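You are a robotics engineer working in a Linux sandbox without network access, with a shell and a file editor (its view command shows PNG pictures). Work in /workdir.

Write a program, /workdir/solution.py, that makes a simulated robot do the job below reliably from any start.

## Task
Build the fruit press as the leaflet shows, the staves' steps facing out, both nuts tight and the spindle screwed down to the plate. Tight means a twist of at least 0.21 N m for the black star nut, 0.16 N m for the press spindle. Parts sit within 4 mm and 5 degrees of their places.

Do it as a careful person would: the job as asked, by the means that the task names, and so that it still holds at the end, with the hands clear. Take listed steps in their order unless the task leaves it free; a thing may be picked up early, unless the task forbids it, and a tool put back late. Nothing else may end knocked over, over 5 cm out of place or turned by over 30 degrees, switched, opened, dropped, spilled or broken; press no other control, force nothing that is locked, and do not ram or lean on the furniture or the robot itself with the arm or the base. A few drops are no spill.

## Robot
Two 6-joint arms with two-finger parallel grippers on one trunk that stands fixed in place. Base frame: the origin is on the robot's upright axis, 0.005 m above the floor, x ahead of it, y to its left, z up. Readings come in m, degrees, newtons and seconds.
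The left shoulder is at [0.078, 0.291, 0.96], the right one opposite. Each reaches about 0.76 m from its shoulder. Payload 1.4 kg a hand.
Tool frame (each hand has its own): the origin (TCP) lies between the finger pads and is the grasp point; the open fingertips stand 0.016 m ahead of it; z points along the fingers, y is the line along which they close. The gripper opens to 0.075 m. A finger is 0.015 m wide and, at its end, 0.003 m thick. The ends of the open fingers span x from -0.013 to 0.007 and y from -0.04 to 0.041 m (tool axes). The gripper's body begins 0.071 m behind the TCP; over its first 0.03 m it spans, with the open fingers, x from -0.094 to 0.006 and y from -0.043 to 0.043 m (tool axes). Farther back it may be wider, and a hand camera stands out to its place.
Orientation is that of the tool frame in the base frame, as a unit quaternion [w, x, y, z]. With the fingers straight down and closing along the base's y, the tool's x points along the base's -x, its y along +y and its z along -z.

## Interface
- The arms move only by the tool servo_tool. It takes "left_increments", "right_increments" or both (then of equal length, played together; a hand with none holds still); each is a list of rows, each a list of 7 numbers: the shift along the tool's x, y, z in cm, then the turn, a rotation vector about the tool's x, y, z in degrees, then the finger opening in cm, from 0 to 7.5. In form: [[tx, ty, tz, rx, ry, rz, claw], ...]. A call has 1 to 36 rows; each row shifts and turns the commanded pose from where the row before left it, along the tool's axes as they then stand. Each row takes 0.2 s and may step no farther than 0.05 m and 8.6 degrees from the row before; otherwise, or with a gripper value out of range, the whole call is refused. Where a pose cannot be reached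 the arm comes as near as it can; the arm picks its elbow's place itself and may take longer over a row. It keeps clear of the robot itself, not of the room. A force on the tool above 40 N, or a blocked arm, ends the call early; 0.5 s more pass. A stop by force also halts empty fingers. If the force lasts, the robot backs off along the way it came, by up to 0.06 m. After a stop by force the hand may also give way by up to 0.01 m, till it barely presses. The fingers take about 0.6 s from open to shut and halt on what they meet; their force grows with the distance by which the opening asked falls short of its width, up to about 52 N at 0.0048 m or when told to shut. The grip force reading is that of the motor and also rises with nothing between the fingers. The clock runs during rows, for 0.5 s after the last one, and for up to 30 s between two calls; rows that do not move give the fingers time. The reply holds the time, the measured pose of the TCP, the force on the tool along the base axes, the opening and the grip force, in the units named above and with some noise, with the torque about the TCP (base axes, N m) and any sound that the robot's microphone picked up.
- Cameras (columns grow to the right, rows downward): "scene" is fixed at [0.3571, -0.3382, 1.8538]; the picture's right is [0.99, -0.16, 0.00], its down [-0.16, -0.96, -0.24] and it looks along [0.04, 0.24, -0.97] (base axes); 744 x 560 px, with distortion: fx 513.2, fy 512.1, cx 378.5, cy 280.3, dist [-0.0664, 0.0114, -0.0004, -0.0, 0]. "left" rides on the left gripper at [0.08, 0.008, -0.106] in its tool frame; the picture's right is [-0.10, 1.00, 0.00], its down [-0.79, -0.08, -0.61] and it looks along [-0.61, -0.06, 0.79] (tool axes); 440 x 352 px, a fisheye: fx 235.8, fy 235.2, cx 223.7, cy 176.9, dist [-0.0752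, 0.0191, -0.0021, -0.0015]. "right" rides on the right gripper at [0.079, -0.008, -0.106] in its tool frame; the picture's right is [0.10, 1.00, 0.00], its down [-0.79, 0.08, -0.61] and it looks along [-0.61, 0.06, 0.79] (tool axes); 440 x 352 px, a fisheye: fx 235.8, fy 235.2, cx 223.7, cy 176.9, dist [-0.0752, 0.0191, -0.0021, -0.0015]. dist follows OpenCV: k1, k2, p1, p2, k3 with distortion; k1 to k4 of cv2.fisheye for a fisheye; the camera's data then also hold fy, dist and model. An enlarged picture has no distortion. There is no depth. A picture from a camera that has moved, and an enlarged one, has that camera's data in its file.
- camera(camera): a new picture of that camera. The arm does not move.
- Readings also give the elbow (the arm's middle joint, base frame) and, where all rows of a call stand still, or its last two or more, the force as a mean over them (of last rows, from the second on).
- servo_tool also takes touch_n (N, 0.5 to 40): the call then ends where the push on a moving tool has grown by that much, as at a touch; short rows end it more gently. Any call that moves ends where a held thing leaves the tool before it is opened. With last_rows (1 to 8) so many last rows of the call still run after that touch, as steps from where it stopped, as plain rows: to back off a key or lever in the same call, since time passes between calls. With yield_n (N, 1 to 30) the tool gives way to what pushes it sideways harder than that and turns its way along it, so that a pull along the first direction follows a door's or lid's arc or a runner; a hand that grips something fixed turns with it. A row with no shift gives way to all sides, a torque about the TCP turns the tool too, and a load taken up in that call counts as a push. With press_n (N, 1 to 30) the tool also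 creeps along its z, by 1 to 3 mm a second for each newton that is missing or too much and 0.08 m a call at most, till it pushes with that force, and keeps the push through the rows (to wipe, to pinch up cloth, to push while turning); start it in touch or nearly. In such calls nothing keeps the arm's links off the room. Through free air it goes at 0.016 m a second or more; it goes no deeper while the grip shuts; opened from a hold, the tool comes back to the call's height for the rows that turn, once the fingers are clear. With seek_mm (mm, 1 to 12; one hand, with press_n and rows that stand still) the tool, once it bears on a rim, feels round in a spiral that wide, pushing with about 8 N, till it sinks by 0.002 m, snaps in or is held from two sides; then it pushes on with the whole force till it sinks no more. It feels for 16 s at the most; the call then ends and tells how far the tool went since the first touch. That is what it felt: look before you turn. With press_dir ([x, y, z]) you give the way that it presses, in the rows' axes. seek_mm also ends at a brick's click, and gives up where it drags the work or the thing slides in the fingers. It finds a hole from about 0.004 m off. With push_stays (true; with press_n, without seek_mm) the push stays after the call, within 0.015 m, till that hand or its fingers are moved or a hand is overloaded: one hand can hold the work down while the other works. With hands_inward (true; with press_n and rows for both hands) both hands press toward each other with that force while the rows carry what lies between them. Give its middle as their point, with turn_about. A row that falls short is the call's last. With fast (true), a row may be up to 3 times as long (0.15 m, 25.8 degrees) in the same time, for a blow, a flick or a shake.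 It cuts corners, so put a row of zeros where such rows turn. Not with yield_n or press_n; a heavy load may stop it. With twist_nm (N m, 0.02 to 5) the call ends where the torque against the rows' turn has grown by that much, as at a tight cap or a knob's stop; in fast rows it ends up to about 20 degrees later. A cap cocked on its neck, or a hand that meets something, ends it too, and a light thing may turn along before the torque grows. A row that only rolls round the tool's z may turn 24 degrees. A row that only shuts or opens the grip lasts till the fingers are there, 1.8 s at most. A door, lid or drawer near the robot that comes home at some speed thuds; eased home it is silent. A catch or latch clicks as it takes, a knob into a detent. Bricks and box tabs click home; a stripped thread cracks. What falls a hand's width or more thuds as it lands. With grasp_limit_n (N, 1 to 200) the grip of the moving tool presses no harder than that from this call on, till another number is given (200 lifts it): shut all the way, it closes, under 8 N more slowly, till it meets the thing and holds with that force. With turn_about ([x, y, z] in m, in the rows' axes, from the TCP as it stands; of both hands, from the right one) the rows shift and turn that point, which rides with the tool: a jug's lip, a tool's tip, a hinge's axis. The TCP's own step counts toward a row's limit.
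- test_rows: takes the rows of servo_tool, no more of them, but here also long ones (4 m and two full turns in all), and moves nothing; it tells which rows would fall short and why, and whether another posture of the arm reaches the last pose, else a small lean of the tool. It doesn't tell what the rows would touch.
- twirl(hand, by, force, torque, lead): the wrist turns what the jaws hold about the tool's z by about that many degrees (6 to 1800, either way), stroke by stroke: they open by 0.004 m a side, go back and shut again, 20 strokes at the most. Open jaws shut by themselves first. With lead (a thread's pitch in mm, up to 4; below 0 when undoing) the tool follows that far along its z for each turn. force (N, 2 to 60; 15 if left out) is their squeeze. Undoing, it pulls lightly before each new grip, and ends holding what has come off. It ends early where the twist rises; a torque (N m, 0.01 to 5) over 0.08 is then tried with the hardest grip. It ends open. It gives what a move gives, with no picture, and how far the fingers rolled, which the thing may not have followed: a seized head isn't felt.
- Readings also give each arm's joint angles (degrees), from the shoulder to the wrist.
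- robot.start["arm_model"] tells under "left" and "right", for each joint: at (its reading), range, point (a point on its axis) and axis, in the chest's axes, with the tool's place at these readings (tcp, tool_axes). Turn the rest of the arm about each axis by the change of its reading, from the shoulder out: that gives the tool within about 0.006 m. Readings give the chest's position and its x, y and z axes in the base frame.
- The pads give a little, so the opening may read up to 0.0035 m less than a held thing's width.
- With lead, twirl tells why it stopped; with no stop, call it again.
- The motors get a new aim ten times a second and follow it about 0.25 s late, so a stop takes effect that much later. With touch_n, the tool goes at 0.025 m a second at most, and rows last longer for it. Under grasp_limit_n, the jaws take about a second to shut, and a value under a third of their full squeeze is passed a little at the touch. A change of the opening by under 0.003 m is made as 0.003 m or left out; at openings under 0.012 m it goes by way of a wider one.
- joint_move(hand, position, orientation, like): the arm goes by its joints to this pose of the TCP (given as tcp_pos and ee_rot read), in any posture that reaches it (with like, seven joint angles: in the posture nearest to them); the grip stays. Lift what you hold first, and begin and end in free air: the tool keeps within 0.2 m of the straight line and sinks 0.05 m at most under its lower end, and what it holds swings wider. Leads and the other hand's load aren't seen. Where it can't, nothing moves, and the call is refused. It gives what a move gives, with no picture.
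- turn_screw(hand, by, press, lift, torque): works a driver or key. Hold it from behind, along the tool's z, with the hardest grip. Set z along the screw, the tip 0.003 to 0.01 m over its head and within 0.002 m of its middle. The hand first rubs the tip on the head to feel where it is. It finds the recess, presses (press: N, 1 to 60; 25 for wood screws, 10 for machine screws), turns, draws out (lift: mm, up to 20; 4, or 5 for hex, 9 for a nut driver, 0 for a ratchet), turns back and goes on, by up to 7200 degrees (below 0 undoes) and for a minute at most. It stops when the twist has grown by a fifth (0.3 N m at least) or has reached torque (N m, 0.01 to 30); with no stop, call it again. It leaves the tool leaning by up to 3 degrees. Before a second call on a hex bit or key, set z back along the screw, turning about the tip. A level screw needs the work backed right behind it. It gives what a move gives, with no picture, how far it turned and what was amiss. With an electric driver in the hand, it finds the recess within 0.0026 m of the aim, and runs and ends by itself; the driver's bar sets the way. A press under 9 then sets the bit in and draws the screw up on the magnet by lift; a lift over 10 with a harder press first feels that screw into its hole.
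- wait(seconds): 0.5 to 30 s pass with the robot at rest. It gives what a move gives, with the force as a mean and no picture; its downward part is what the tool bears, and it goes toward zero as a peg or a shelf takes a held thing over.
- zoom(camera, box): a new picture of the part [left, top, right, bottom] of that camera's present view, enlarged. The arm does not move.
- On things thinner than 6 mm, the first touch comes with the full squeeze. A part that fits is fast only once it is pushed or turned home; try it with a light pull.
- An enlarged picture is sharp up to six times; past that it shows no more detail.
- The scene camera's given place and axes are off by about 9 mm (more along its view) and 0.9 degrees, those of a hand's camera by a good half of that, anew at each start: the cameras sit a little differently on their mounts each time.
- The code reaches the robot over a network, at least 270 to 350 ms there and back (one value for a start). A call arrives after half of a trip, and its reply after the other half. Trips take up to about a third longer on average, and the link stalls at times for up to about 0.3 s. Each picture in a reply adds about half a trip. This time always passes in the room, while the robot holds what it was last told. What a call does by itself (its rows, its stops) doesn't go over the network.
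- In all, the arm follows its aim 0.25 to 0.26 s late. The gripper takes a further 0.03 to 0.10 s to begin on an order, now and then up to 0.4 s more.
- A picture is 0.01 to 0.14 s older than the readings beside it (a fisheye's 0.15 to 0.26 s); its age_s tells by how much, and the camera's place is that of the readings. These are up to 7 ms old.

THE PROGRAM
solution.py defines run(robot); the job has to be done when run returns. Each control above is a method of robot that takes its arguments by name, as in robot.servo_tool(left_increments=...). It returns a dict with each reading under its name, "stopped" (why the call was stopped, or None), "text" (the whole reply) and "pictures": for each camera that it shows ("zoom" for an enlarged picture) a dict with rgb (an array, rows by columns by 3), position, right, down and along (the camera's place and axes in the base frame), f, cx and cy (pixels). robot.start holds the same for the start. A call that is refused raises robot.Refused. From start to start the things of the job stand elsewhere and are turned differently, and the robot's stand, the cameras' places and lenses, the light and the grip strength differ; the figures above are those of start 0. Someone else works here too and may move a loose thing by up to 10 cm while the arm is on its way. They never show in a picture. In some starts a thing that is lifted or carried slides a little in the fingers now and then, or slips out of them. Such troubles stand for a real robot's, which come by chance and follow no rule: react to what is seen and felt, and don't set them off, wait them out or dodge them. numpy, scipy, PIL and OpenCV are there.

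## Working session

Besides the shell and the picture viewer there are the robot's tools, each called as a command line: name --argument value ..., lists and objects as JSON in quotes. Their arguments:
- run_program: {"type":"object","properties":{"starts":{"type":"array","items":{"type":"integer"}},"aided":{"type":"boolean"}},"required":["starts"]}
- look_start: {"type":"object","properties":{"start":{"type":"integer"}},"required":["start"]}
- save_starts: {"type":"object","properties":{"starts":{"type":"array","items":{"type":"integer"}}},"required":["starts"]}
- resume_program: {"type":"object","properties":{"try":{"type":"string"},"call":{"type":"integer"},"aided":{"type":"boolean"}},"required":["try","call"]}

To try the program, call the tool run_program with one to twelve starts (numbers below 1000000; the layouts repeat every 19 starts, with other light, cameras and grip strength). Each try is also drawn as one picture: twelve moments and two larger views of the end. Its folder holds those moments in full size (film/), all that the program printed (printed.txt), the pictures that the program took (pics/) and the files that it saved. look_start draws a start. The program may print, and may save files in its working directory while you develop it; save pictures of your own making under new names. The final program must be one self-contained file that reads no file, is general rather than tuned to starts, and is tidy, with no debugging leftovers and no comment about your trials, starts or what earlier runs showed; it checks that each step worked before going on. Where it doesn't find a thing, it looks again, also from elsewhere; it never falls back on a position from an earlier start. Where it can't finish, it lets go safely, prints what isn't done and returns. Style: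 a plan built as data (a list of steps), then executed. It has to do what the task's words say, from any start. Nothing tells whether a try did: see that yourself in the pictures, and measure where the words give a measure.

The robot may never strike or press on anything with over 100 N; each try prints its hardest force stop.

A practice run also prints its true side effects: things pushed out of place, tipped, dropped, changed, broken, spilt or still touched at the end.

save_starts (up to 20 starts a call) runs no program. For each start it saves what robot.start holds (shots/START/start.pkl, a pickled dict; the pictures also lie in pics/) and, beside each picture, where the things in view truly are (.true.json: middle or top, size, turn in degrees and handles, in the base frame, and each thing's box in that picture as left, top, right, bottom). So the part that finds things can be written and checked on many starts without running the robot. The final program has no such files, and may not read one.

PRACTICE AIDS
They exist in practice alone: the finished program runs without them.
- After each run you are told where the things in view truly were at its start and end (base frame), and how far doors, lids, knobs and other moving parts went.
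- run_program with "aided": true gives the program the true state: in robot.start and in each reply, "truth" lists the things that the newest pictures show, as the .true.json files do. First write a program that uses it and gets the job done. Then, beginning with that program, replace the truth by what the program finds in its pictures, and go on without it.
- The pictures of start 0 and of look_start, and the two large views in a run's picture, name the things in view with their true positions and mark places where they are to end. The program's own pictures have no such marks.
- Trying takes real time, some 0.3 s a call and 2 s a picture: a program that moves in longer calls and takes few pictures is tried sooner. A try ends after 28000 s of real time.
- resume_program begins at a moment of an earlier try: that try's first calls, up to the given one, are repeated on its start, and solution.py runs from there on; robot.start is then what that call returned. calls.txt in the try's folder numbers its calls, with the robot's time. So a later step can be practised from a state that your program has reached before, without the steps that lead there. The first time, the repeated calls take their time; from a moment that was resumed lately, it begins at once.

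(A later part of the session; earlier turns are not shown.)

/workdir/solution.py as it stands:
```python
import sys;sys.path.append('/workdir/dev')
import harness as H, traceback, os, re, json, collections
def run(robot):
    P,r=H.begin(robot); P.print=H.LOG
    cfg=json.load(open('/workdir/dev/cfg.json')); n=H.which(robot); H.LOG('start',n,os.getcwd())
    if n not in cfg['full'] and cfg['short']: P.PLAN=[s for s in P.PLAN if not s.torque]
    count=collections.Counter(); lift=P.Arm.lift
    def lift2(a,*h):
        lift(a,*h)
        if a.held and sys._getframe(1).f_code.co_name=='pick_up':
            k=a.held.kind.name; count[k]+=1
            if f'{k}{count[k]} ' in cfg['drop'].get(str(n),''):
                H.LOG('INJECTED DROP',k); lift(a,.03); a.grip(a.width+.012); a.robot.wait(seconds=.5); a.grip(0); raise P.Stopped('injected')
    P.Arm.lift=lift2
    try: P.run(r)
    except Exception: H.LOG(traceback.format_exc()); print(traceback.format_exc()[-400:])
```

run_program --starts '[5,13,18,1,17,8,12,6,2,4,10,11]' --aided true

```text
start 5: the program ran to its end; ended at 2058 s after 1362 calls; force stops 0; side effects: none; picture: runs/032_start5/film.png
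truly, at the start (base frame, m): fruit press base middle [0.68, 0.033, 0.834], turned -91.0 degrees; white juice cup middle [0.447, -0.018, 0.747], turned -114.0 degrees; oak stave middle [0.458, 0.262, 0.778], turned -31.0 degrees; oak stave middle [0.427, 0.14, 0.778], turned 131.0 degrees; oak stave middle [0.491, 0.139, 0.778], turned 14.0 degrees; oak stave middle [0.439, 0.205, 0.778], turned -26.0 degrees; oak stave middle [0.635, 0.295, 0.778], turned 10.0 degrees; oak stave middle [0.553, 0.534, 0.778], turned -119.0 degrees; oak stave middle [0.463, 0.369, 0.778], turned 82.0 degrees; oak stave middle [0.427, 0.061, 0.778], turned 170.0 degrees; wide black hoop middle [0.769, 0.283, 0.738], turned -77.0 degrees; narrow steel hoop middle [0.7, -0.21, 0.738], turned -6.0 degrees; oak pressing plate middle [0.537, -0.2, 0.778], turned -90.0 degrees; red crossbar middle [0.421, -0.219, 0.741], turned -96.0 degrees; black star nut middle [0.441, 0.313, 0.738], turned -154.0 degrees; black star nut middle [0.504, 0.079, 0.738], turned -110.0 degrees
truly, at the end (base frame, m): fruit press base middle [0.635, 0.004, 0.834], turned -86.0 degrees; white juice cup middle [0.55, -0.001, 0.763], turned -139.0 degrees; oak stave middle [0.723, 0.01, 0.84], turned -86.0 degrees; oak stave middle [0.626, -0.038, 0.84], turned 140.0 degrees; oak stave middle [0.661, 0.064, 0.84], turned 5.0 degrees; oak stave middle [0.703, 0.051, 0.84], turned -41.0 degrees; oak stave middle [0.607, 0.002, 0.84], turned 94.0 degrees; oak stave middle [0.709, -0.033, 0.84], turned -131.0 degrees; oak stave middle [0.62, 0.044, 0.84], turned 48.0 degrees; oak stave middle [0.669, -0.052, 0.84], turned -176.0 degrees; wide black hoop middle [0.664, 0.006, 0.816], turned 4.0 degrees; narrow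 steel hoop middle [0.664, 0.006, 0.873], turned 3.0 degrees; oak pressing plate middle [0.667, 0.007, 0.856], turned -62.0 degrees; red crossbar middle [0.665, 0.006, 0.921], turned -86.0 degrees; black star nut middle [0.671, -0.096, 0.942], turned 140.0 degrees; black star nut middle [0.658, 0.108, 0.942], turned -115.0 degrees

start 13: the program ran to its end; ended at 2487 s after 1500 calls; force stops 0; side effects: none; picture: runs/032_start13/film.png
truly, at the start (base frame, m): fruit press base middle [0.689, 0.076, 0.85], turned -73.0 degrees; white juice cup middle [0.602, 0.303, 0.763], turned 9.0 degrees; oak stave middle [0.438, 0.163, 0.794], turned 105.0 degrees; oak stave middle [0.562, 0.414, 0.794], turned -128.0 degrees; oak stave middle [0.459, 0.471, 0.794], turned -77.0 degrees; oak stave middle [0.693, 0.256, 0.794], turned 129.0 degrees; oak stave middle [0.788, 0.3, 0.794], turned -21.0 degrees; oak stave middle [0.506, 0.033, 0.794], turned -34.0 degrees; oak stave middle [0.424, 0.286, 0.794], turned 137.0 degrees; oak stave middle [0.397, 0.396, 0.794], turned 51.0 degrees; wide black hoop middle [0.693, 0.47, 0.754], turned -176.0 degrees; narrow steel hoop middle [0.78, -0.206, 0.754], turned -100.0 degrees; oak pressing plate middle [0.604, -0.171, 0.794], turned -103.0 degrees; red crossbar middle [0.502, -0.236, 0.757], turned -79.0 degrees; black star nut middle [0.445, 0.042, 0.754], turned 139.0 degrees; black star nut middle [0.485, -0.047, 0.754], turned -31.0 degrees
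truly, at the end (base frame, m): fruit press base middle [0.611, 0.058, 0.85], turned -72.0 degrees; white juice cup middle [0.528, 0.03, 0.779], turned -35.0 degrees; oak stave middle [0.584, 0.049, 0.856], turned 108.0 degrees; oak stave middle [0.695, 0.085, 0.856], turned -72.0 degrees; oak stave middle [0.691, 0.04, 0.856], turned -117.0 degrees; oak stave middle [0.657, 0.012, 0.856], turned -162.0 degrees; oak stave middle [0.622, 0.122, 0.856], turned 17.0 degrees; oak stave middle [0.587, 0.093, 0.856], turned 63.0 degrees; oak stave middle [0.613, 0.015, 0.856], turned 154.0 degrees; oak stave middle [0.666, 0.119, 0.856], turned -27.0 degrees; wide black hoop middle [0.639, 0.068, 0.832], turned -162.0 degrees; narrow steel hoop middle [0.639, 0.066, 0.889], turned -163.0 degrees; oak pressing plate middle [0.639, 0.065, 0.872], turned -80.0 degrees; red crossbar middle [0.639, 0.068, 0.937], turned -73.0 degrees; black star nut middle [0.67, -0.03, 0.958], turned 143.0 degrees; black star nut middle [0.608, 0.164, 0.958], turned 19.0 degrees

start 18: the program ran to its end; ended at 2112 s after 1410 calls; force stops 0; side effects: none; picture: runs/032_start18/film.png
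truly, at the start (base frame, m): fruit press base middle [0.592, -0.103, 0.842], turned -94.0 degrees; white juice cup middle [0.401, -0.173, 0.756], turned -116.0 degrees; oak stave middle [0.398, 0.057, 0.786], turned -25.0 degrees; oak stave middle [0.408, 0.195, 0.786], turned 139.0 degrees; oak stave middle [0.444, -0.018, 0.786], turned 89.0 degrees; oak stave middle [0.54, 0.345, 0.786], turned 175.0 degrees; oak stave middle [0.602, 0.316, 0.786], turned 157.0 degrees; oak stave middle [0.751, -0.012, 0.786], turned -57.0 degrees; oak stave middle [0.558, 0.412, 0.786], turned 52.0 degrees; oak stave middle [0.435, 0.255, 0.786], turned 4.0 degrees; wide black hoop middle [0.668, 0.178, 0.747], turned 76.0 degrees; narrow steel hoop middle [0.664, -0.385, 0.747], turned -107.0 degrees; oak pressing plate middle [0.494, -0.294, 0.787], turned -95.0 degrees; red crossbar middle [0.382, -0.364, 0.75], turned -93.0 degrees; black star nut middle [0.397, -0.005, 0.747], turned 125.0 degrees; black star nut middle [0.437, -0.074, 0.747], turned 173.0 degrees
truly, at the end (base frame, m): fruit press base middle [0.557, -0.112, 0.842], turned -93.0 degrees; white juice cup middle [0.472, -0.105, 0.772], turned -96.0 degrees; oak stave middle [0.591, -0.055, 0.848], turned -2.0 degrees; oak stave middle [0.583, -0.171, 0.848], turned 176.0 degrees; oak stave middle [0.544, -0.152, 0.848], turned 132.0 degrees; oak stave middle [0.528, -0.11, 0.848], turned 87.0 degrees; oak stave middle [0.631, -0.075, 0.848], turned -50.0 degrees; oak stave middle [0.548, -0.07, 0.848], turned 42.0 degrees; oak stave middle [0.645, -0.117, 0.848], turned -94.0 degrees; wide black hoop middle [0.586, -0.113, 0.825], turned -3.0 degrees; narrow steel hoop middle [0.588, -0.113, 0.882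], turned 177.0 degrees; oak pressing plate middle [0.586, -0.113, 0.865], turned -85.0 degrees; red crossbar middle [0.587, -0.113, 0.93], turned -94.0 degrees; black star nut middle [0.581, -0.215, 0.95], turned 117.0 degrees; black star nut middle [0.593, -0.012, 0.95], turned 162.0 degrees; press spindle middle [0.587, -0.113, 0.965], turned 177.0 degrees

start 1: the program ran to its end; ended at 2099 s after 1372 calls; force stops 0; side effects: none; picture: runs/032_start1/film.png
truly, at the start (base frame, m): fruit press base middle [0.649, -0.097, 0.85], turned -85.0 degrees; white juice cup middle [0.47, -0.132, 0.763], turned -85.0 degrees; oak stave middle [0.79, 0.252, 0.794], turned -6.0 degrees; oak stave middle [0.447, 0.342, 0.794], turned -171.0 degrees; oak stave middle [0.633, 0.294, 0.794], turned 165.0 degrees; oak stave middle [0.444, 0.308, 0.794], turned -172.0 degrees; oak stave middle [0.388, 0.24, 0.794], turned 18.0 degrees; oak stave middle [0.505, 0.318, 0.794], turned -62.0 degrees; oak stave middle [0.41, 0.134, 0.794], turned 85.0 degrees; oak stave middle [0.571, 0.086, 0.794], turned -31.0 degrees; wide black hoop middle [0.7, 0.135, 0.754], turned 3.0 degrees; narrow steel hoop middle [0.729, -0.345, 0.754], turned -85.0 degrees; oak pressing plate middle [0.518, -0.33, 0.794], turned -97.0 degrees; red crossbar middle [0.423, -0.317, 0.757], turned -86.0 degrees; black star nut middle [0.484, 0.008, 0.754], turned 78.0 degrees; black star nut middle [0.483, -0.05, 0.754], turned -92.0 degrees
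truly, at the end (base frame, m): fruit press base middle [0.649, -0.097, 0.85], turned -85.0 degrees; white juice cup middle [0.565, -0.104, 0.779], turned -136.0 degrees; oak stave middle [0.621, -0.1, 0.856], turned 96.0 degrees; oak stave middle [0.685, -0.153, 0.856], turned -174.0 degrees; oak stave middle [0.635, -0.057, 0.856], turned 50.0 degrees; oak stave middle [0.642, -0.139, 0.856], turned 142.0 degrees; oak stave middle [0.738, -0.088, 0.856], turned -84.0 degrees; oak stave middle [0.724, -0.132, 0.856], turned -128.0 degrees; oak stave middle [0.674, -0.036, 0.856], turned 5.0 degrees; oak stave middle [0.717, -0.049, 0.856], turned -39.0 degrees; wide black hoop middle [0.68, -0.095, 0.832], turned 5.0 degrees; narrow steel hoop middle [0.679, -0.093, 0.889], turned -175.0 degrees; oak pressing plate middle [0.68, -0.096, 0.872], turned -93.0 degrees; red crossbar middle [0.678, -0.095, 0.937], turned -85.0 degrees; black star nut middle [0.689, -0.196, 0.958], turned 35.0 degrees; black star nut middle [0.67, 0.007, 0.958], turned -175.0 degrees

start 17: the program ran to its end; ended at 1953 s after 1362 calls; force stops 0; side effects: none; picture: runs/032_start17/film.png
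truly, at the start (base frame, m): fruit press base middle [0.565, -0.127, 0.835], turned -101.0 degrees; white juice cup middle [0.352, -0.219, 0.748], turned 95.0 degrees; oak stave middle [0.399, 0.3, 0.779], turned -129.0 degrees; oak stave middle [0.346, 0.183, 0.779], turned -36.0 degrees; oak stave middle [0.354, 0.067, 0.779], turned 98.0 degrees; oak stave middle [0.392, -0.011, 0.779], turned -57.0 degrees; oak stave middle [0.495, 0.087, 0.779], turned -120.0 degrees; oak stave middle [0.548, 0.265, 0.779], turned -22.0 degrees; oak stave middle [0.737, 0.046, 0.779], turned 119.0 degrees; oak stave middle [0.442, 0.352, 0.779], turned 166.0 degrees; wide black hoop middle [0.6, 0.124, 0.739], turned -93.0 degrees; narrow steel hoop middle [0.596, -0.472, 0.739], turned -65.0 degrees; oak pressing plate middle [0.413, -0.331, 0.779], turned -90.0 degrees; red crossbar middle [0.323, -0.514, 0.742], turned -94.0 degrees; black star nut middle [0.385, -0.077, 0.739], turned -61.0 degrees; black star nut middle [0.331, -0.131, 0.739], turned -176.0 degrees
truly, at the end (base frame, m): fruit press base middle [0.565, -0.127, 0.835], turned -101.0 degrees; white juice cup middle [0.481, -0.11, 0.764], turned 117.0 degrees; oak stave middle [0.537, -0.122, 0.841], turned 79.0 degrees; oak stave middle [0.643, -0.1, 0.841], turned -56.0 degrees; oak stave middle [0.606, -0.075, 0.841], turned -11.0 degrees; oak stave middle [0.628, -0.181, 0.841], turned -146.0 degrees; oak stave middle [0.584, -0.19, 0.841], turned 168.0 degrees; oak stave middle [0.562, -0.085, 0.841], turned 34.0 degrees; oak stave middle [0.652, -0.143, 0.841], turned -101.0 degrees; oak stave middle [0.547, -0.166, 0.841], turned 124.0 degrees; wide black hoop middle [0.594, -0.133, 0.817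], turned 169.0 degrees; narrow steel hoop middle [0.594, -0.133, 0.874], turned -11.0 degrees; oak pressing plate middle [0.596, -0.131, 0.857], turned -90.0 degrees; red crossbar middle [0.594, -0.132, 0.922], turned -101.0 degrees; black star nut middle [0.613, -0.033, 0.943], turned -71.0 degrees; black star nut middle [0.575, -0.233, 0.943], turned 79.0 degrees

start 8: the program ran to its end; ended at 3395 s after 1889 calls; force stops 0; side effects: none; picture: runs/032_start8/film.png
truly, at the start (base frame, m): fruit press base middle [0.555, -0.17, 0.84], turned -51.0 degrees; white juice cup middle [0.337, -0.053, 0.754], turned -146.0 degrees; oak stave middle [0.631, 0.243, 0.784], turned 0.0 degrees; oak stave middle [0.69, 0.313, 0.784], turned 70.0 degrees; oak stave middle [0.53, 0.084, 0.784], turned -75.0 degrees; oak stave middle [0.416, -0.014, 0.784], turned 163.0 degrees; oak stave middle [0.764, 0.305, 0.784], turned -117.0 degrees; oak stave middle [0.68, -0.07, 0.784], turned 83.0 degrees; oak stave middle [0.807, -0.019, 0.784], turned -83.0 degrees; oak stave middle [0.458, 0.1, 0.784], turned 123.0 degrees; wide black hoop middle [0.879, 0.099, 0.745], turned -30.0 degrees; narrow steel hoop middle [0.414, -0.366, 0.745], turned -138.0 degrees; oak pressing plate middle [0.323, -0.233, 0.785], turned -160.0 degrees; red crossbar middle [0.17, -0.167, 0.748], turned -142.0 degrees; black star nut middle [0.478, 0.034, 0.745], turned -176.0 degrees; black star nut middle [0.373, 0.017, 0.745], turned 34.0 degrees
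truly, at the end (base frame, m): fruit press base middle [0.512, -0.226, 0.84], turned -46.0 degrees; white juice cup middle [0.451, -0.287, 0.77], turned -118.0 degrees; oak stave middle [0.575, -0.164, 0.846], turned -46.0 degrees; oak stave middle [0.493, -0.163, 0.846], turned 44.0 degrees; oak stave middle [0.591, -0.205, 0.846], turned -91.0 degrees; oak stave middle [0.492, -0.245, 0.846], turned 135.0 degrees; oak stave middle [0.574, -0.246, 0.846], turned -136.0 degrees; oak stave middle [0.534, -0.147, 0.846], turned -1.0 degrees; oak stave middle [0.532, -0.263, 0.846], turned 179.0 degrees; oak stave middle [0.475, -0.204, 0.846], turned 89.0 degrees; wide black hoop middle [0.533, -0.204, 0.823], turned 45.0 degrees; narrow steel hoop middle [0.533, -0.206, 0.88], turned -136.0 degrees; oak pressing plate middle [0.532, -0.204, 0.863], turned 142.0 degrees; red crossbar middle [0.533, -0.205, 0.928], turned -46.0 degrees; black star nut middle [0.462, -0.132, 0.948], turned 165.0 degrees; black star nut middle [0.605, -0.277, 0.948], turned -61.0 degrees

start 12: the program ran to its end; ended at 2041 s after 1351 calls; force stops 0; side effects: none; picture: runs/032_start12/film.png
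truly, at the start (base frame, m): fruit press base middle [0.53, -0.193, 0.842], turned -127.0 degrees; white juice cup middle [0.324, -0.158, 0.755], turned -123.0 degrees; oak stave middle [0.644, -0.039, 0.786], turned 136.0 degrees; oak stave middle [0.696, 0.046, 0.786], turned 5.0 degrees; oak stave middle [0.485, -0.007, 0.786], turned -140.0 degrees; oak stave middle [0.376, -0.088, 0.786], turned 176.0 degrees; oak stave middle [0.732, -0.226, 0.786], turned -121.0 degrees; oak stave middle [0.451, 0.077, 0.786], turned 146.0 degrees; oak stave middle [0.601, 0.242, 0.786], turned -97.0 degrees; oak stave middle [0.419, 0.052, 0.786], turned -44.0 degrees; wide black hoop middle [0.886, -0.05, 0.746], turned -93.0 degrees; narrow steel hoop middle [0.396, -0.444, 0.746], turned 69.0 degrees; oak pressing plate middle [0.309, -0.281, 0.786], turned -123.0 degrees; red crossbar middle [0.193, -0.273, 0.749], turned -133.0 degrees; black star nut middle [0.406, 0.0, 0.746], turned 153.0 degrees; black star nut middle [0.521, 0.147, 0.746], turned 106.0 degrees
truly, at the end (base frame, m): fruit press base middle [0.53, -0.193, 0.842], turned -127.0 degrees; white juice cup middle [0.462, -0.143, 0.771], turned -81.0 degrees; oak stave middle [0.508, -0.175, 0.848], turned 53.0 degrees; oak stave middle [0.59, -0.165, 0.848], turned -37.0 degrees; oak stave middle [0.519, -0.258, 0.848], turned 143.0 degrees; oak stave middle [0.562, -0.269, 0.848], turned -173.0 degrees; oak stave middle [0.601, -0.246, 0.848], turned -126.0 degrees; oak stave middle [0.496, -0.219, 0.848], turned 99.0 degrees; oak stave middle [0.546, -0.153, 0.848], turned 6.0 degrees; oak stave middle [0.612, -0.203, 0.848], turned -82.0 degrees; wide black hoop middle [0.555, -0.21, 0.824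], turned -37.0 degrees; narrow steel hoop middle [0.555, -0.21, 0.881], turned -37.0 degrees; oak pressing plate middle [0.553, -0.211, 0.864], turned -113.0 degrees; red crossbar middle [0.554, -0.21, 0.929], turned -128.0 degrees; black star nut middle [0.616, -0.13, 0.949], turned 123.0 degrees; black star nut middle [0.492, -0.292, 0.949], turned 69.0 degrees

start 6: the program ran to its end; ended at 2075 s after 1369 calls; force stops 0; side effects: none; picture: runs/032_start6/film.png
truly, at the start (base frame, m): fruit press base middle [0.477, -0.34, 0.845], turned -130.0 degrees; white juice cup middle [0.297, -0.29, 0.758], turned -135.0 degrees; oak stave middle [0.435, -0.068, 0.789], turned -90.0 degrees; oak stave middle [0.382, -0.185, 0.789], turned -126.0 degrees; oak stave middle [0.661, 0.095, 0.789], turned 38.0 degrees; oak stave middle [0.332, -0.195, 0.789], turned 49.0 degrees; oak stave middle [0.717, -0.295, 0.789], turned 66.0 degrees; oak stave middle [0.593, -0.449, 0.789], turned 140.0 degrees; oak stave middle [0.433, -0.136, 0.789], turned 101.0 degrees; oak stave middle [0.696, 0.062, 0.789], turned -19.0 degrees; wide black hoop middle [0.76, -0.106, 0.749], turned -117.0 degrees; narrow steel hoop middle [0.291, -0.688, 0.749], turned 15.0 degrees; oak pressing plate middle [0.279, -0.446, 0.789], turned 144.0 degrees; red crossbar middle [0.165, -0.409, 0.752], turned -126.0 degrees; black star nut middle [0.664, -0.24, 0.749], turned -155.0 degrees; black star nut middle [0.484, -0.01, 0.749], turned 162.0 degrees
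truly, at the end (base frame, m): fruit press base middle [0.477, -0.34, 0.845], turned -130.0 degrees; white juice cup middle [0.41, -0.285, 0.774], turned -115.0 degrees; oak stave middle [0.442, -0.365, 0.851], turned 95.0 degrees; oak stave middle [0.463, -0.404, 0.851], turned 140.0 degrees; oak stave middle [0.537, -0.314, 0.851], turned -39.0 degrees; oak stave middle [0.494, -0.301, 0.851], turned 5.0 degrees; oak stave middle [0.545, -0.397, 0.851], turned -130.0 degrees; oak stave middle [0.505, -0.417, 0.851], turned -175.0 degrees; oak stave middle [0.456, -0.321, 0.851], turned 50.0 degrees; oak stave middle [0.558, -0.354, 0.851], turned -84.0 degrees; wide black hoop middle [0.5, -0.359, 0.827], turned 140.0 degrees; narrow steel hoop middle [0.499, -0.36, 0.884], turned -40.0 degrees; oak pressing plate middle [0.5, -0.359, 0.867], turned 27.0 degrees; red crossbar middle [0.5, -0.36, 0.932], turned -130.0 degrees; black star nut middle [0.434, -0.437, 0.952], turned 154.0 degrees; black star nut middle [0.565, -0.281, 0.952], turned 49.0 degrees

start 2: the program ran to its end; ended at 1983 s after 1295 calls; force stops 0; side effects: none; picture: runs/032_start2/film.png
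truly, at the start (base frame, m): fruit press base middle [0.55, -0.05, 0.838], turned -89.0 degrees; white juice cup middle [0.368, -0.147, 0.752], turned -88.0 degrees; oak stave middle [0.692, 0.303, 0.782], turned -55.0 degrees; oak stave middle [0.421, 0.394, 0.782], turned 66.0 degrees; oak stave middle [0.3, 0.137, 0.782], turned 97.0 degrees; oak stave middle [0.295, 0.227, 0.782], turned 7.0 degrees; oak stave middle [0.459, 0.222, 0.782], turned 85.0 degrees; oak stave middle [0.286, 0.338, 0.782], turned 143.0 degrees; oak stave middle [0.361, 0.072, 0.782], turned -157.0 degrees; oak stave middle [0.518, 0.117, 0.782], turned -17.0 degrees; wide black hoop middle [0.553, 0.242, 0.743], turned -84.0 degrees; narrow steel hoop middle [0.653, -0.303, 0.743], turned -83.0 degrees; oak pressing plate middle [0.496, -0.276, 0.783], turned -111.0 degrees; red crossbar middle [0.36, -0.318, 0.746], turned -87.0 degrees; black star nut middle [0.323, 0.019, 0.743], turned 136.0 degrees; black star nut middle [0.356, -0.035, 0.743], turned 20.0 degrees
truly, at the end (base frame, m): fruit press base middle [0.55, -0.051, 0.838], turned -89.0 degrees; white juice cup middle [0.465, -0.052, 0.768], turned -179.0 degrees; oak stave middle [0.622, -0.09, 0.844], turned -134.0 degrees; oak stave middle [0.538, -0.01, 0.844], turned 46.0 degrees; oak stave middle [0.639, -0.048, 0.844], turned -89.0 degrees; oak stave middle [0.621, -0.008, 0.844], turned -44.0 degrees; oak stave middle [0.522, -0.051, 0.844], turned 91.0 degrees; oak stave middle [0.582, -0.108, 0.844], turned -179.0 degrees; oak stave middle [0.54, -0.092, 0.844], turned 137.0 degrees; oak stave middle [0.579, 0.008, 0.844], turned 1.0 degrees; wide black hoop middle [0.58, -0.05, 0.821], turned 1.0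 degrees; narrow steel hoop middle [0.579, -0.05, 0.878], turned 1.0 degrees; oak pressing plate middle [0.581, -0.049, 0.861], turned -104.0 degrees; red crossbar middle [0.581, -0.05, 0.926], turned -89.0 degrees; black star nut middle [0.582, -0.152, 0.946], turned 46.0 degrees; black star nut middle [0.578, 0.052, 0.946], turned 2.0 degrees

start 4: the program ran to its end; ended at 2348 s after 1478 calls; force stops 0; side effects: none; picture: runs/032_start4/film.png
truly, at the start (base frame, m): fruit press base middle [0.564, -0.092, 0.839], turned -95.0 degrees; white juice cup middle [0.367, -0.203, 0.752], turned 69.0 degrees; oak stave middle [0.452, 0.278, 0.791], turned 85.0 degrees; oak stave middle [0.554, 0.28, 0.783], turned 77.0 degrees; oak stave middle [0.385, 0.168, 0.783], turned -147.0 degrees; oak stave middle [0.376, 0.289, 0.783], turned 121.0 degrees; oak stave middle [0.387, 0.223, 0.783], turned 28.0 degrees; oak stave middle [0.587, 0.354, 0.783], turned -89.0 degrees; oak stave middle [0.422, 0.366, 0.783], turned -166.0 degrees; oak stave middle [0.357, 0.009, 0.783], turned -35.0 degrees; wide black hoop middle [0.628, 0.147, 0.743], turned -1.0 degrees; narrow steel hoop middle [0.722, -0.429, 0.743], turned 76.0 degrees; oak pressing plate middle [0.439, -0.323, 0.783], turned -93.0 degrees; red crossbar middle [0.337, -0.376, 0.746], turned 89.0 degrees; black star nut middle [0.407, 0.057, 0.743], turned 51.0 degrees; black star nut middle [0.38, -0.094, 0.743], turned 51.0 degrees
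truly, at the end (base frame, m): fruit press base middle [0.564, -0.092, 0.839], turned -95.0 degrees; white juice cup middle [0.479, -0.082, 0.768], turned 77.0 degrees; oak stave middle [0.557, -0.049, 0.845], turned 39.0 degrees; oak stave middle [0.6, -0.037, 0.845], turned -6.0 degrees; oak stave middle [0.549, -0.132, 0.845], turned 130.0 degrees; oak stave middle [0.536, -0.089, 0.845], turned 85.0 degrees; oak stave middle [0.588, -0.153, 0.845], turned 175.0 degrees; oak stave middle [0.652, -0.1, 0.845], turned -95.0 degrees; oak stave middle [0.631, -0.14, 0.845], turned -140.0 degrees; oak stave middle [0.639, -0.057, 0.845], turned -50.0 degrees; wide black hoop middle [0.594, -0.095, 0.821], turned -5.0 degrees; narrow steel hoop middle [0.593, -0.096, 0.878], turned 174.0 degrees; oak pressing plate middle [0.593, -0.095, 0.861], turned -98.0 degrees; red crossbar middle [0.594, -0.094, 0.926], turned 84.0 degrees; black star nut middle [0.603, 0.007, 0.947], turned 10.0 degrees; black star nut middle [0.584, -0.196, 0.947], turned -21.0 degrees

start 10: the program ran to its end; ended at 1152 s after 668 calls; force stops 0; side effects: berry stave4 on the floor; picture: runs/032_start10/film.png
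truly, at the start (base frame, m): fruit press base middle [0.596, -0.106, 0.837], turned -83.0 degrees; white juice cup middle [0.397, -0.194, 0.751], turned 75.0 degrees; oak stave middle [0.458, 0.286, 0.781], turned 32.0 degrees; oak stave middle [0.408, 0.025, 0.781], turned 178.0 degrees; oak stave middle [0.645, 0.079, 0.781], turned -128.0 degrees; oak stave middle [0.373, 0.348, 0.781], turned 78.0 degrees; oak stave middle [0.358, 0.039, 0.781], turned -124.0 degrees; oak stave middle [0.575, 0.048, 0.781], turned 0.0 degrees; oak stave middle [0.573, 0.194, 0.781], turned 120.0 degrees; oak stave middle [0.355, 0.117, 0.781], turned -8.0 degrees; wide black hoop middle [0.722, 0.267, 0.742], turned -67.0 degrees; narrow steel hoop middle [0.773, -0.427, 0.742], turned 168.0 degrees; oak pressing plate middle [0.481, -0.318, 0.782], turned -77.0 degrees; red crossbar middle [0.389, -0.427, 0.745], turned -82.0 degrees; black star nut middle [0.401, -0.038, 0.742], turned 142.0 degrees; black star nut middle [0.392, -0.096, 0.742], turned 16.0 degrees
truly, at the end (base frame, m): fruit press base middle [0.596, -0.106, 0.837], turned -83.0 degrees; white juice cup middle [0.512, -0.115, 0.767], turned 97.0 degrees; oak stave middle [0.568, -0.11, 0.843], turned 97.0 degrees; oak stave middle [0.634, -0.161, 0.843], turned -173.0 degrees; oak stave middle [0.685, -0.095, 0.843], turned -83.0 degrees; oak stave middle [0.62, -0.045, 0.843], turned 6.0 degrees; oak stave middle [0.38, 0.176, 0.001], turned 66.0 degrees; oak stave middle [0.58, -0.067, 0.843], turned 52.0 degrees; oak stave middle [0.59, -0.148, 0.843], turned 142.0 degrees; oak stave middle [0.662, -0.057, 0.843], turned -37.0 degrees; wide black hoop middle [0.722, 0.267, 0.742], turned -67.0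 degrees; narrow steel hoop middle [0.773, -0.427, 0.742], turned 168.0 degrees; oak pressing plate middle [0.481, -0.318, 0.782], turned -77.0 degrees; red crossbar middle [0.389, -0.427, 0.745], turned -82.0 degrees; black star nut middle [0.401, -0.038, 0.742], turned 142.0 degrees; black star nut middle [0.392, -0.096, 0.742], turned 16.0 degrees

start 11: the program ran to its end; ended at 2149 s after 1350 calls; force stops 0; side effects: none; picture: runs/032_start11/film.png
truly, at the start (base frame, m): fruit press base middle [0.603, -0.152, 0.84], turned -96.0 degrees; white juice cup middle [0.413, -0.22, 0.753], turned 165.0 degrees; oak stave middle [0.417, 0.106, 0.784], turned -128.0 degrees; oak stave middle [0.533, 0.347, 0.784], turned -167.0 degrees; oak stave middle [0.604, 0.283, 0.784], turned -69.0 degrees; oak stave middle [0.697, -0.004, 0.784], turned -161.0 degrees; oak stave middle [0.43, 0.177, 0.784], turned -16.0 degrees; oak stave middle [0.447, -0.076, 0.784], turned -106.0 degrees; oak stave middle [0.498, 0.274, 0.784], turned 165.0 degrees; oak stave middle [0.576, 0.068, 0.784], turned 138.0 degrees; wide black hoop middle [0.741, 0.207, 0.744], turned -10.0 degrees; narrow steel hoop middle [0.726, -0.475, 0.744], turned -165.0 degrees; oak pressing plate middle [0.493, -0.363, 0.784], turned -64.0 degrees; red crossbar middle [0.358, -0.444, 0.747], turned 89.0 degrees; black star nut middle [0.436, -0.13, 0.744], turned 144.0 degrees; black star nut middle [0.458, -0.012, 0.744], turned -26.0 degrees
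truly, at the end (base frame, m): fruit press base middle [0.603, -0.152, 0.84], turned -96.0 degrees; white juice cup middle [0.518, -0.142, 0.769], turned -172.0 degrees; oak stave middle [0.587, -0.192, 0.846], turned 129.0 degrees; oak stave middle [0.574, -0.148, 0.846], turned 84.0 degrees; oak stave middle [0.639, -0.097, 0.846], turned -6.0 degrees; oak stave middle [0.627, -0.214, 0.846], turned 174.0 degrees; oak stave middle [0.691, -0.161, 0.846], turned -95.0 degrees; oak stave middle [0.678, -0.118, 0.846], turned -50.0 degrees; oak stave middle [0.596, -0.11, 0.846], turned 39.0 degrees; oak stave middle [0.669, -0.201, 0.846], turned -141.0 degrees; wide black hoop middle [0.633, -0.157, 0.822], turned -7.0 degrees; narrow steel hoop middle [0.632, -0.155, 0.879], turned 174.0 degrees; oak pressing plate middle [0.632, -0.154, 0.862], turned -80.0 degrees; red crossbar middle [0.633, -0.155, 0.927], turned 84.0 degrees; black star nut middle [0.622, -0.257, 0.948], turned 149.0 degrees; black star nut middle [0.643, -0.054, 0.948], turned -91.0 degrees
```

```bash
cd /workdir; sort -k2 -n /tmp/mem.log | awk '$1>"09:10"' | tail -1; cat > tr <<'E'
#!/bin/bash
for d in runs/$1_*; do echo "== ${d#*start} $(grep CHECKPOINT $d/log.txt | tail -1 | cut -d' ' -f5-)"; grep "TROUBLE\|suspect\|searched\|built\|Not done\|REFUSED\|Traceback\|INJECT\|!!" $d/log.txt | grep -v "!!.*left the tool" | sed "s/np.int64//g; s/np.float64//g; s/  */ /g; s/ in its pocket, step outward//; s/; the commanded pose is now the measured one//g; s/\['run:[0-9]*', //; s/'//g" | awk '/searched/{n++; s=$0; next} {if(n) print "   " n "x" s; n=0; print} END{if(n) print "   " n "x" s}' | cut -c1-${2:-170} | head -${3:-14}; done
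E
chmod +x tr; ./tr 032
```

```text
09:34:36 3134 849 0.78
== 1 real 3044 cpu 138 MB 326
[1372 2095] The press is built.
== 10 real 1719 cpu 201 MB 360
[356 573] INJECTED DROP stave
[358 577] !! servo_tool None [heard: thud]
[360 580] TROUBLE stave 4 injected insert_stave:293, insert:283, fetch:163, take:153, pick_up:78, lift2:13]
   2x[402 670] searched [ 0.38 -0.03 0.75] 2 []
[649 1088] TROUBLE stave 8 no hand can bring the stave to its place insert_stave:293, insert:283, fetch:163, take:150, free_part:101]
[661 1128] TROUBLE stave 8 no hand can bring the stave to its place insert_stave:293, insert:283, fetch:163, take:150, free_part:101]
[668 1128] TROUBLE stave 8 no hand can bring the stave to its place insert_stave:293, insert:283, fetch:163, take:150, free_part:101]
[668 1128] Not done: stave 8; the black hoop round the staves feet; the steel hoop on the staves steps; the plate in the basket; the crossbar on the posts; the first nut 
== 11 real 3021 cpu 147 MB 325
[144 237] suspect plate 0.011 236.15 [-0.03 0.21 0. ]
   1x[166 277] searched [ 0.5 -0.36 0.77] 2 []
[400 657] INJECTED DROP stave
[404 664] TROUBLE stave 5 injected insert_stave:293, insert:283, fetch:163, take:153, pick_up:78, lift2:13]
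   1x[435 718] searched [0.58 0.07 0.77] 2 []
[1142 1818] INJECTED DROP nut
[1146 1825] TROUBLE the second nut on its thread injected start_thread:46, fetch:163, take:153, pick_up:78, lift2:13]
   1x[1174 1870] searched [ 0.44 -0.13 0.77] 2 []
[1350 2145] The press is built.
== 12 real 3058 cpu 223 MB 371
[1210 1843] TROUBLE the spindle in its thread the fingers did not close properly on the spindle start_thread:46, fetch:163, take:153, pick_up:76, take_hold:68]
[1234 1880] !! servo_tool None ["right hand out of reach, approached as far as the arm can: row 5 (row 5: the arm would meet the robots body; short by 0.004 m and 0.0 deg
[1351 2036] The press is built.
== 13 real 3514 cpu 208 MB 335
[1336 2214] TROUBLE the spindle in its thread the fingers did not close properly on the spindle start_thread:46, fetch:163, take:153, pick_up:76, take_hold:68]
[1351 2238] suspect spindle 0.836 127.65 [ 5.89 1.27 -0. ]
[1500 2482] The press is built.
== 17 real 2987 cpu 150 MB 340
[1021 1514] TROUBLE the crossbar on the posts the crossbar is not where it was expected insert:283, fetch:163, take:153, pick_up:75, reach_for:36, see:53]
   1x[1054 1557] searched [ 0.33 -0.52 0.77] 2 []
[1362 1948] The press is built.
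== 18 real 3056 cpu 168 MB 325
[142 230] suspect plate 0.117 107.4 [-1.46 0.88 0. ]
   1x[165 272] searched [ 0.49 -0.29 0.77] 2 []
[1410 2108] The press is built.
== 2 real 2781 cpu 177 MB 325
[114 198] INJECTED DROP cup
[118 206] TROUBLE the cup under the spout injected slide_in:299, fetch:163, take:153, pick_up:78, lift2:13]
   1x[144 239] searched [ 0.37 -0.14 0.77] 2 []
[261 419] INJECTED DROP stave
[265 426] TROUBLE stave 2 injected insert_stave:293, insert:283, fetch:163, take:153, pick_up:78, lift2:13]
   1x[293 468] searched [0.3 0.14 0.77] 2 []
[728 1172] TROUBLE stave 8 the stave does not come to hand insert_stave:293, insert:283, fetch:163, take:157]
[1024 1603] suspect black hoop 0.359 108.3 [-0.61 -0.16 0. ]
[1246 1899] suspect black hoop 0.33 70.7 [-1.73 -0.5 0. ]
[1295 1979] The press is built.
== 4 real 3216 cpu 157 MB 359
[280 463] INJECTED DROP stave
[284 470] TROUBLE stave 3 injected insert_stave:293, insert:283, fetch:163, take:153, pick_up:78, lift2:13]
   1x[310 507] searched [0.39 0.22 0.77] 2 []
[416 667] suspect rack 0.839 220.25 [-3.73 -4.86 0. ]
[495 804] TROUBLE stave 6 stopped in row 10 (right hand): the held thing left the tool insert_stave:293, insert:283, fetch:163, take:153, pick_up:78, lift2:9, lift:203, g
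   1x[520 839] searched [0.37 0.15 0.77] 2 []
[864 1408] TROUBLE the black hoop round the staves feet stopped in row 8 (left hand): the held thing left the tool insert:283, fetch:166, come:181, move:59, travel:187, f
   1x[892 1455] searched [0.63 0.32 0.77] 2 []
[1068 1736] INJECTED DROP plate
[1072 1743] TROUBLE the plate in the basket injected insert:283, fetch:163, take:153, pick_up:78, lift2:13]
   1x[1101 1785] searched [ 0.44 -0.32 0.77] 2 []
[1238 1972] INJECTED DROP nut
[1242 1978] TROUBLE the first nut on its thread injected start_thread:46, fetch:163, take:153, pick_up:78, lift2:13]
   1x[1274 2042] searched [0.41 0.06 0.77] 2 []
== 5 real 3119 cpu 171 MB 338
[1050 1632] TROUBLE the plate in the basket the plate is not where it should be insert:285, leave:267, look:198]
[1067 1655] suspect plate 0.466 60.05 [4.34 2.6 0. ]
[1362 2053] The press is built.
== 6 real 2977 cpu 184 MB 334
[838 1273] suspect steel hoop 0.122 471.0 [-1.67 0.37 0. ]
   1x[864 1320] searched [ 0.29 -0.69 0.78] 2 []
[879 1352] TROUBLE the steel hoop on the staves steps stopped in row 6 (right hand): the held thing left the tool insert:283, fetch:166, come:181, move:59, travel:187, fo
   1x[911 1385] searched [ 0.34 -0.61 0.78] 2 []
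[1369 2069] The press is built.
== 8 real 4910 cpu 541 MB 370
[644 1185] TROUBLE stave 8 stopped in row 7 (left hand): the held thing left the tool insert_stave:293, insert:283, fetch:163, take:150, free_part:97, rake_near:80, take:
   1x[677 1225] searched [ 0.32 -0.23 0.77] 2 []
[713 1339] TROUBLE stave 8 the stave is not where it was expected insert_stave:293, insert:283, fetch:163, take:150, free_part:97, rake_near:81, drag_near:65, drag:56, se
   1x[758 1406] searched [0.7 0.11 0.77] 2 []
[790 1496] TROUBLE stave 8 the stave is not where it was expected insert_stave:293, insert:283, fetch:163, take:150, free_part:97, rake_near:81, drag_near:65, drag:56, se
   1x[837 1577] searched [ 0.63 -0.02 0.77] 2 []
[879 1667] TROUBLE stave 8 stopped in row 11 (right hand): the held thing left the tool insert_stave:291, pull_base:32, follow:171, send:153]
[949 1830] TROUBLE stave 8 the stave is not where it was expected insert_stave:293, insert:283, fetch:163, take:150, free_part:97, rake_near:81, drag_near:65, drag:56, se
   1x[999 1916] searched [ 0.57 -0.03 0.78] 2 []
[1165 2245] TROUBLE the black hoop round the staves feet the black hoop is not where it was expected insert:283, fetch:163, take:150, free_part:97, rake_near:81, drag_nea
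[1192 2286] suspect rack 0.71 270.8 [2.83 6.22 0. ]
   1x[1215 2325] searched [0.82 0.25 0.78] 2 []
[1746 3155] TROUBLE the spindle in its thread the spindle does not sit in the fingers start_thread:49, line_up:218, look:196, inspect:94]
[1889 3389] The press is built.
```

```bash
cd /workdir && ls runs/031_start3 runs/031_start3/film; for s in 0 3 14 15; do echo == $s; grep "stroke\|CHECKPOINT step1[579]\|swing" runs/031_start$s/log.txt | grep -B4 "CHECK" | grep stroke | sed 's/  */ /g' | awk '{printf "%s|", $0; if(NR%4==0) print ""}' | sed 's/\[[0-9]* [0-9]*\] stroke//g; s/\(\.[0-9][0-9]\)[0-9]*/\1/g; s/\[ *-\?[0-9.]* *-\?[0-9.]* /[/g'; done
```

```text
runs/031_start3:
calls.txt
ck
film
film.png
log.txt
o
pics
printed.txt
raw.txt
solution.py
src

runs/031_start3/film:
00_0s.png
01_54s.png
02_139s.png
03_253s.png
04_484s.png
05_756s.png
06_1047s.png
07_1289s.png
08_1761s.png
09_2166s.png
10_2810s.png
11_3084s.png
== 0
 23 1.60 -0.06 -0.09 [0.2 ] 27.2| 24 11.0 -0.1 -0.13 [0.32] 26.8| 24 11.0 -0.13 -0.16 [0.39] 27.2| 24 11.0 -0.17 -0.20 [0.37] 28.4|
 23 11.0 0.24 0.20 [0.04] 27.2| 23 11.0 0.20 0.17 [0.21] 27.2| 23 11.0 0.17 0.13 [0.29] 26.8| 23 11.0 0.13 0.09 [0.41] 27.2|
 15 11.0 0.84 0.83 [-0.02] 40.8| 15 11.0 0.72 0.71 [0.12] 40.8| 15 11.0 0.60 0.59 [0.21] 40.8| 15 11.0 0.48 0.47 [0.44] 40.8|
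== 3
 24 11.0 -0.06 -0.13 [0.05] 28.1| 24 11.0 -0.1 -0.17 [0.32] 27.1| 24 11.0 -0.13 -0.21 [0.39] 28.1| 24 11.0 -0.17 -0.24 [0.27] 28.8|
 24 11.0 -0.01 -0.04 [0.01] 27.8| 24 11.0 -0.05 -0.08 [0.33] 27.4| 24 11.0 -0.08 -0.12 [0.26] 28.3| 24 11.0 -0.12 -0.16 [0.26] 28.8|
 16 11.0 0.62 0.53 [0.31] 41.0| 16 11.0 0.50 0.41 [0.27] 40.6| 16 11.0 0.38 0.29 [0.32] 40.8| 16 11.0 0.26 0.17 [0.38] 40.8|
== 14
 23 11.0 0.52 0.36 [0.16] 27.0| 23 11.0 0.48 0.32 [0.22] 27.2| 23 11.0 0.45 0.28 [0.24] 28.0| 23 11.0 0.41 0.24 [0.16] 29.0|
 23 11.0 -0.08 -0.01 [0.11] 27.0| 23 11.0 -0.12 -0.05 [0.29] 27.0| 23 11.0 -0.16 -0.09 [0.31] 27.4| 23 11.0 -0.20 -0.13 [0.41] 28.5|
 16 11.0 0.27 0.16 [0.27] 40.8| 16 11.0 0.15 0.04 [0.25] 40.6| 16 11.0 0.02 -0.07 [0.19] 40.8| 16 11.0 -0.09 -0.19 [0.36] 40.6|
== 15
 15 11.0 0.15 0.11 [0.13] 27.1| 15 11.0 0.11 0.07 [0.33] 27.1| 15 11.0 0.07 0.03 [0.25] 27.5| 15 11.0 0.04 -0.00 [0.32] 28.4|
 47 11.0 0.00 -0.01 [0.23] 27.3| 47 11.0 -0.03 -0.05 [0.28] 27.5| 47 11.0 -0.07 -0.09 [0.38] 28.4| 47 11.0 -0.11 -0.13 [0.27] 29.0|
 15 11.0 0.48 0.50 [0.01] 40.7| 15 11.0 0.36 0.38 [0.14] 40.7| 15 11.0 0.23 0.26 [0.23] 40.7| 15 11.0 0.11 0.14 [0.51] 40.9|
```

```bash
cd /workdir && grep -ho "heard: [a-z ,]*" runs/*/log.txt runs/*/printed.txt | sort | uniq -c; grep -l "crack" runs/*/log.txt runs/*/printed.txt; for r in 028 029 030; do echo == $r; cat runs/${r}_start0/solution.py | grep -v import | cut -c1-170 | head -14; grep -v "settle\|nudge\|fit\|truth\|seen" runs/${r}_start0/log.txt | tail -12 | sed 's/  */ /g' | cut -c1-110; done
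```

```text
      1 heard: thud
== 028
def run(robot):
    P,r=H.begin(robot); globals().update({k:v for k,v in P.__dict__.items() if k not in('run',) and not k.startswith('__')})
    w,_=H.resume(glob.glob('/workdir/runs/027_start0/ck/*crash.pkl')[0])
    try:
        a=w.arms[0]; a.grip(.045); a.lift(.025); w.fitted(NUT)[0].tight=True
        for k in range(15,19):
            PLAN[k].skill(w,PLAN[k]); H.checkpoint(w,f'step{k}')
    except Exception as e:
        H.LOG(traceback.format_exc()); H.checkpoint(w,'crash'); print('CRASH',repr(e))
[1218 2178] watch 2.811 [(np.float64(1.238881257006628), np.int64(29))] 0.302 -0.114
[1226 2190] stroke 0 90.025 7.004 7.004 [-0.22 0.17 0.22] 27.2
[1242 2218] stroke 1 90.658 6.823 6.756 [ 0.01 -0.09 0.17] 24.0
[1254 2243] Traceback (most recent call last):
 File "solution.py", line 9, in run
 PLAN[k].skill(w,PLAN[k]); H.checkpoint(w,f'step{k}')
 ~~~~~~~~~~~~~^^^^^^^^^^^
 File "/workdir/runs/028_start0/src/j_screw.py", line 88, in tighten
 raise Trouble(f"the fingers did not close properly on the {thing.kind.name}")
press.Trouble: the fingers did not close properly on the nut

[1254 2243] CHECKPOINT crash real 2577 cpu 6
== 029
def run(robot):
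    P,r=H.begin(robot); globals().update({k:v for k,v in P.__dict__.items() if k not in('run',) and not k.startswith('__')})
    w,_=H.resume(glob.glob('/workdir/runs/027_start0/ck/*crash.pkl')[0])
    try:
        a=w.arms[0]; a.grip(.045); a.lift(.025); w.fitted(NUT)[0].tight=True
        for k in range(15,19):
            PLAN[k].skill(w,PLAN[k]); H.checkpoint(w,f'step{k}')
    except Exception as e:
        H.LOG(traceback.format_exc()); H.checkpoint(w,'crash'); print('CRASH',repr(e))
[1217 2165] swing 1.316 right 54.0 315.0 405.0
[1222 2178] watch 2.812 [(np.float64(1.2389482056998598), np.int64(29))] 0.301 -0.114
[1229 2188] stroke 0 90.899 6.855 6.855 [-0.23 0.18 0.16] 27.2
[1244 2215] Traceback (most recent call last):
 File "solution.py", line 9, in run
 PLAN[k].skill(w,PLAN[k]); H.checkpoint(w,f'step{k}')
 ~~~~~~~~~~~~~^^^^^^^^^^^
 File "/workdir/runs/029_start0/src/j_screw.py", line 88, in tighten
 raise Trouble(f"the fingers did not close properly on the {thing.kind.name}")
press.Trouble: the fingers did not close properly on the nut

[1244 2215] CHECKPOINT crash real 239 cpu 5
== 030
def run(robot):
    P,r=H.begin(robot); globals().update({k:v for k,v in P.__dict__.items() if k not in('run',) and not k.startswith('__')})
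    w,_=H.resume(glob.glob('/workdir/runs/027_start0/ck/*crash.pkl')[0])
    try:
        a=w.arms[0]; a.grip(.045); a.lift(.025); w.fitted(NUT)[0].tight=True
        for k in range(15,19):
            PLAN[k].skill(w,PLAN[k]); H.checkpoint(w,f'step{k}')
    except Exception as e:
        H.LOG(traceback.format_exc()); H.checkpoint(w,'crash'); print('CRASH',repr(e))
[1722 3307] stroke 24 11.0 -1.872 -3.669 [-0.04 0.05 0.28] 40.8
[1723 3309] stroke 24 11.0 -1.994 -3.791 [0.02 0.02 0.24] 40.0
[1724 3311] stroke 24 4.266 -2.042 -3.839 [0.08 0. 0.17] 40.0
[1729 3318] Traceback (most recent call last):
 File "solution.py", line 9, in run
 PLAN[k].skill(w,PLAN[k]); H.checkpoint(w,f'step{k}')
 ~~~~~~~~~~~~~^^^^^^^^^^^
 File "/workdir/runs/030_start0/src/j_screw.py", line 110, in tighten
 raise Trouble(f"the {thing.kind.name} does not get tight")
press.Trouble: the spindle does not get tight

[1729 3318] CHECKPOINT crash real 2569 cpu 20
```

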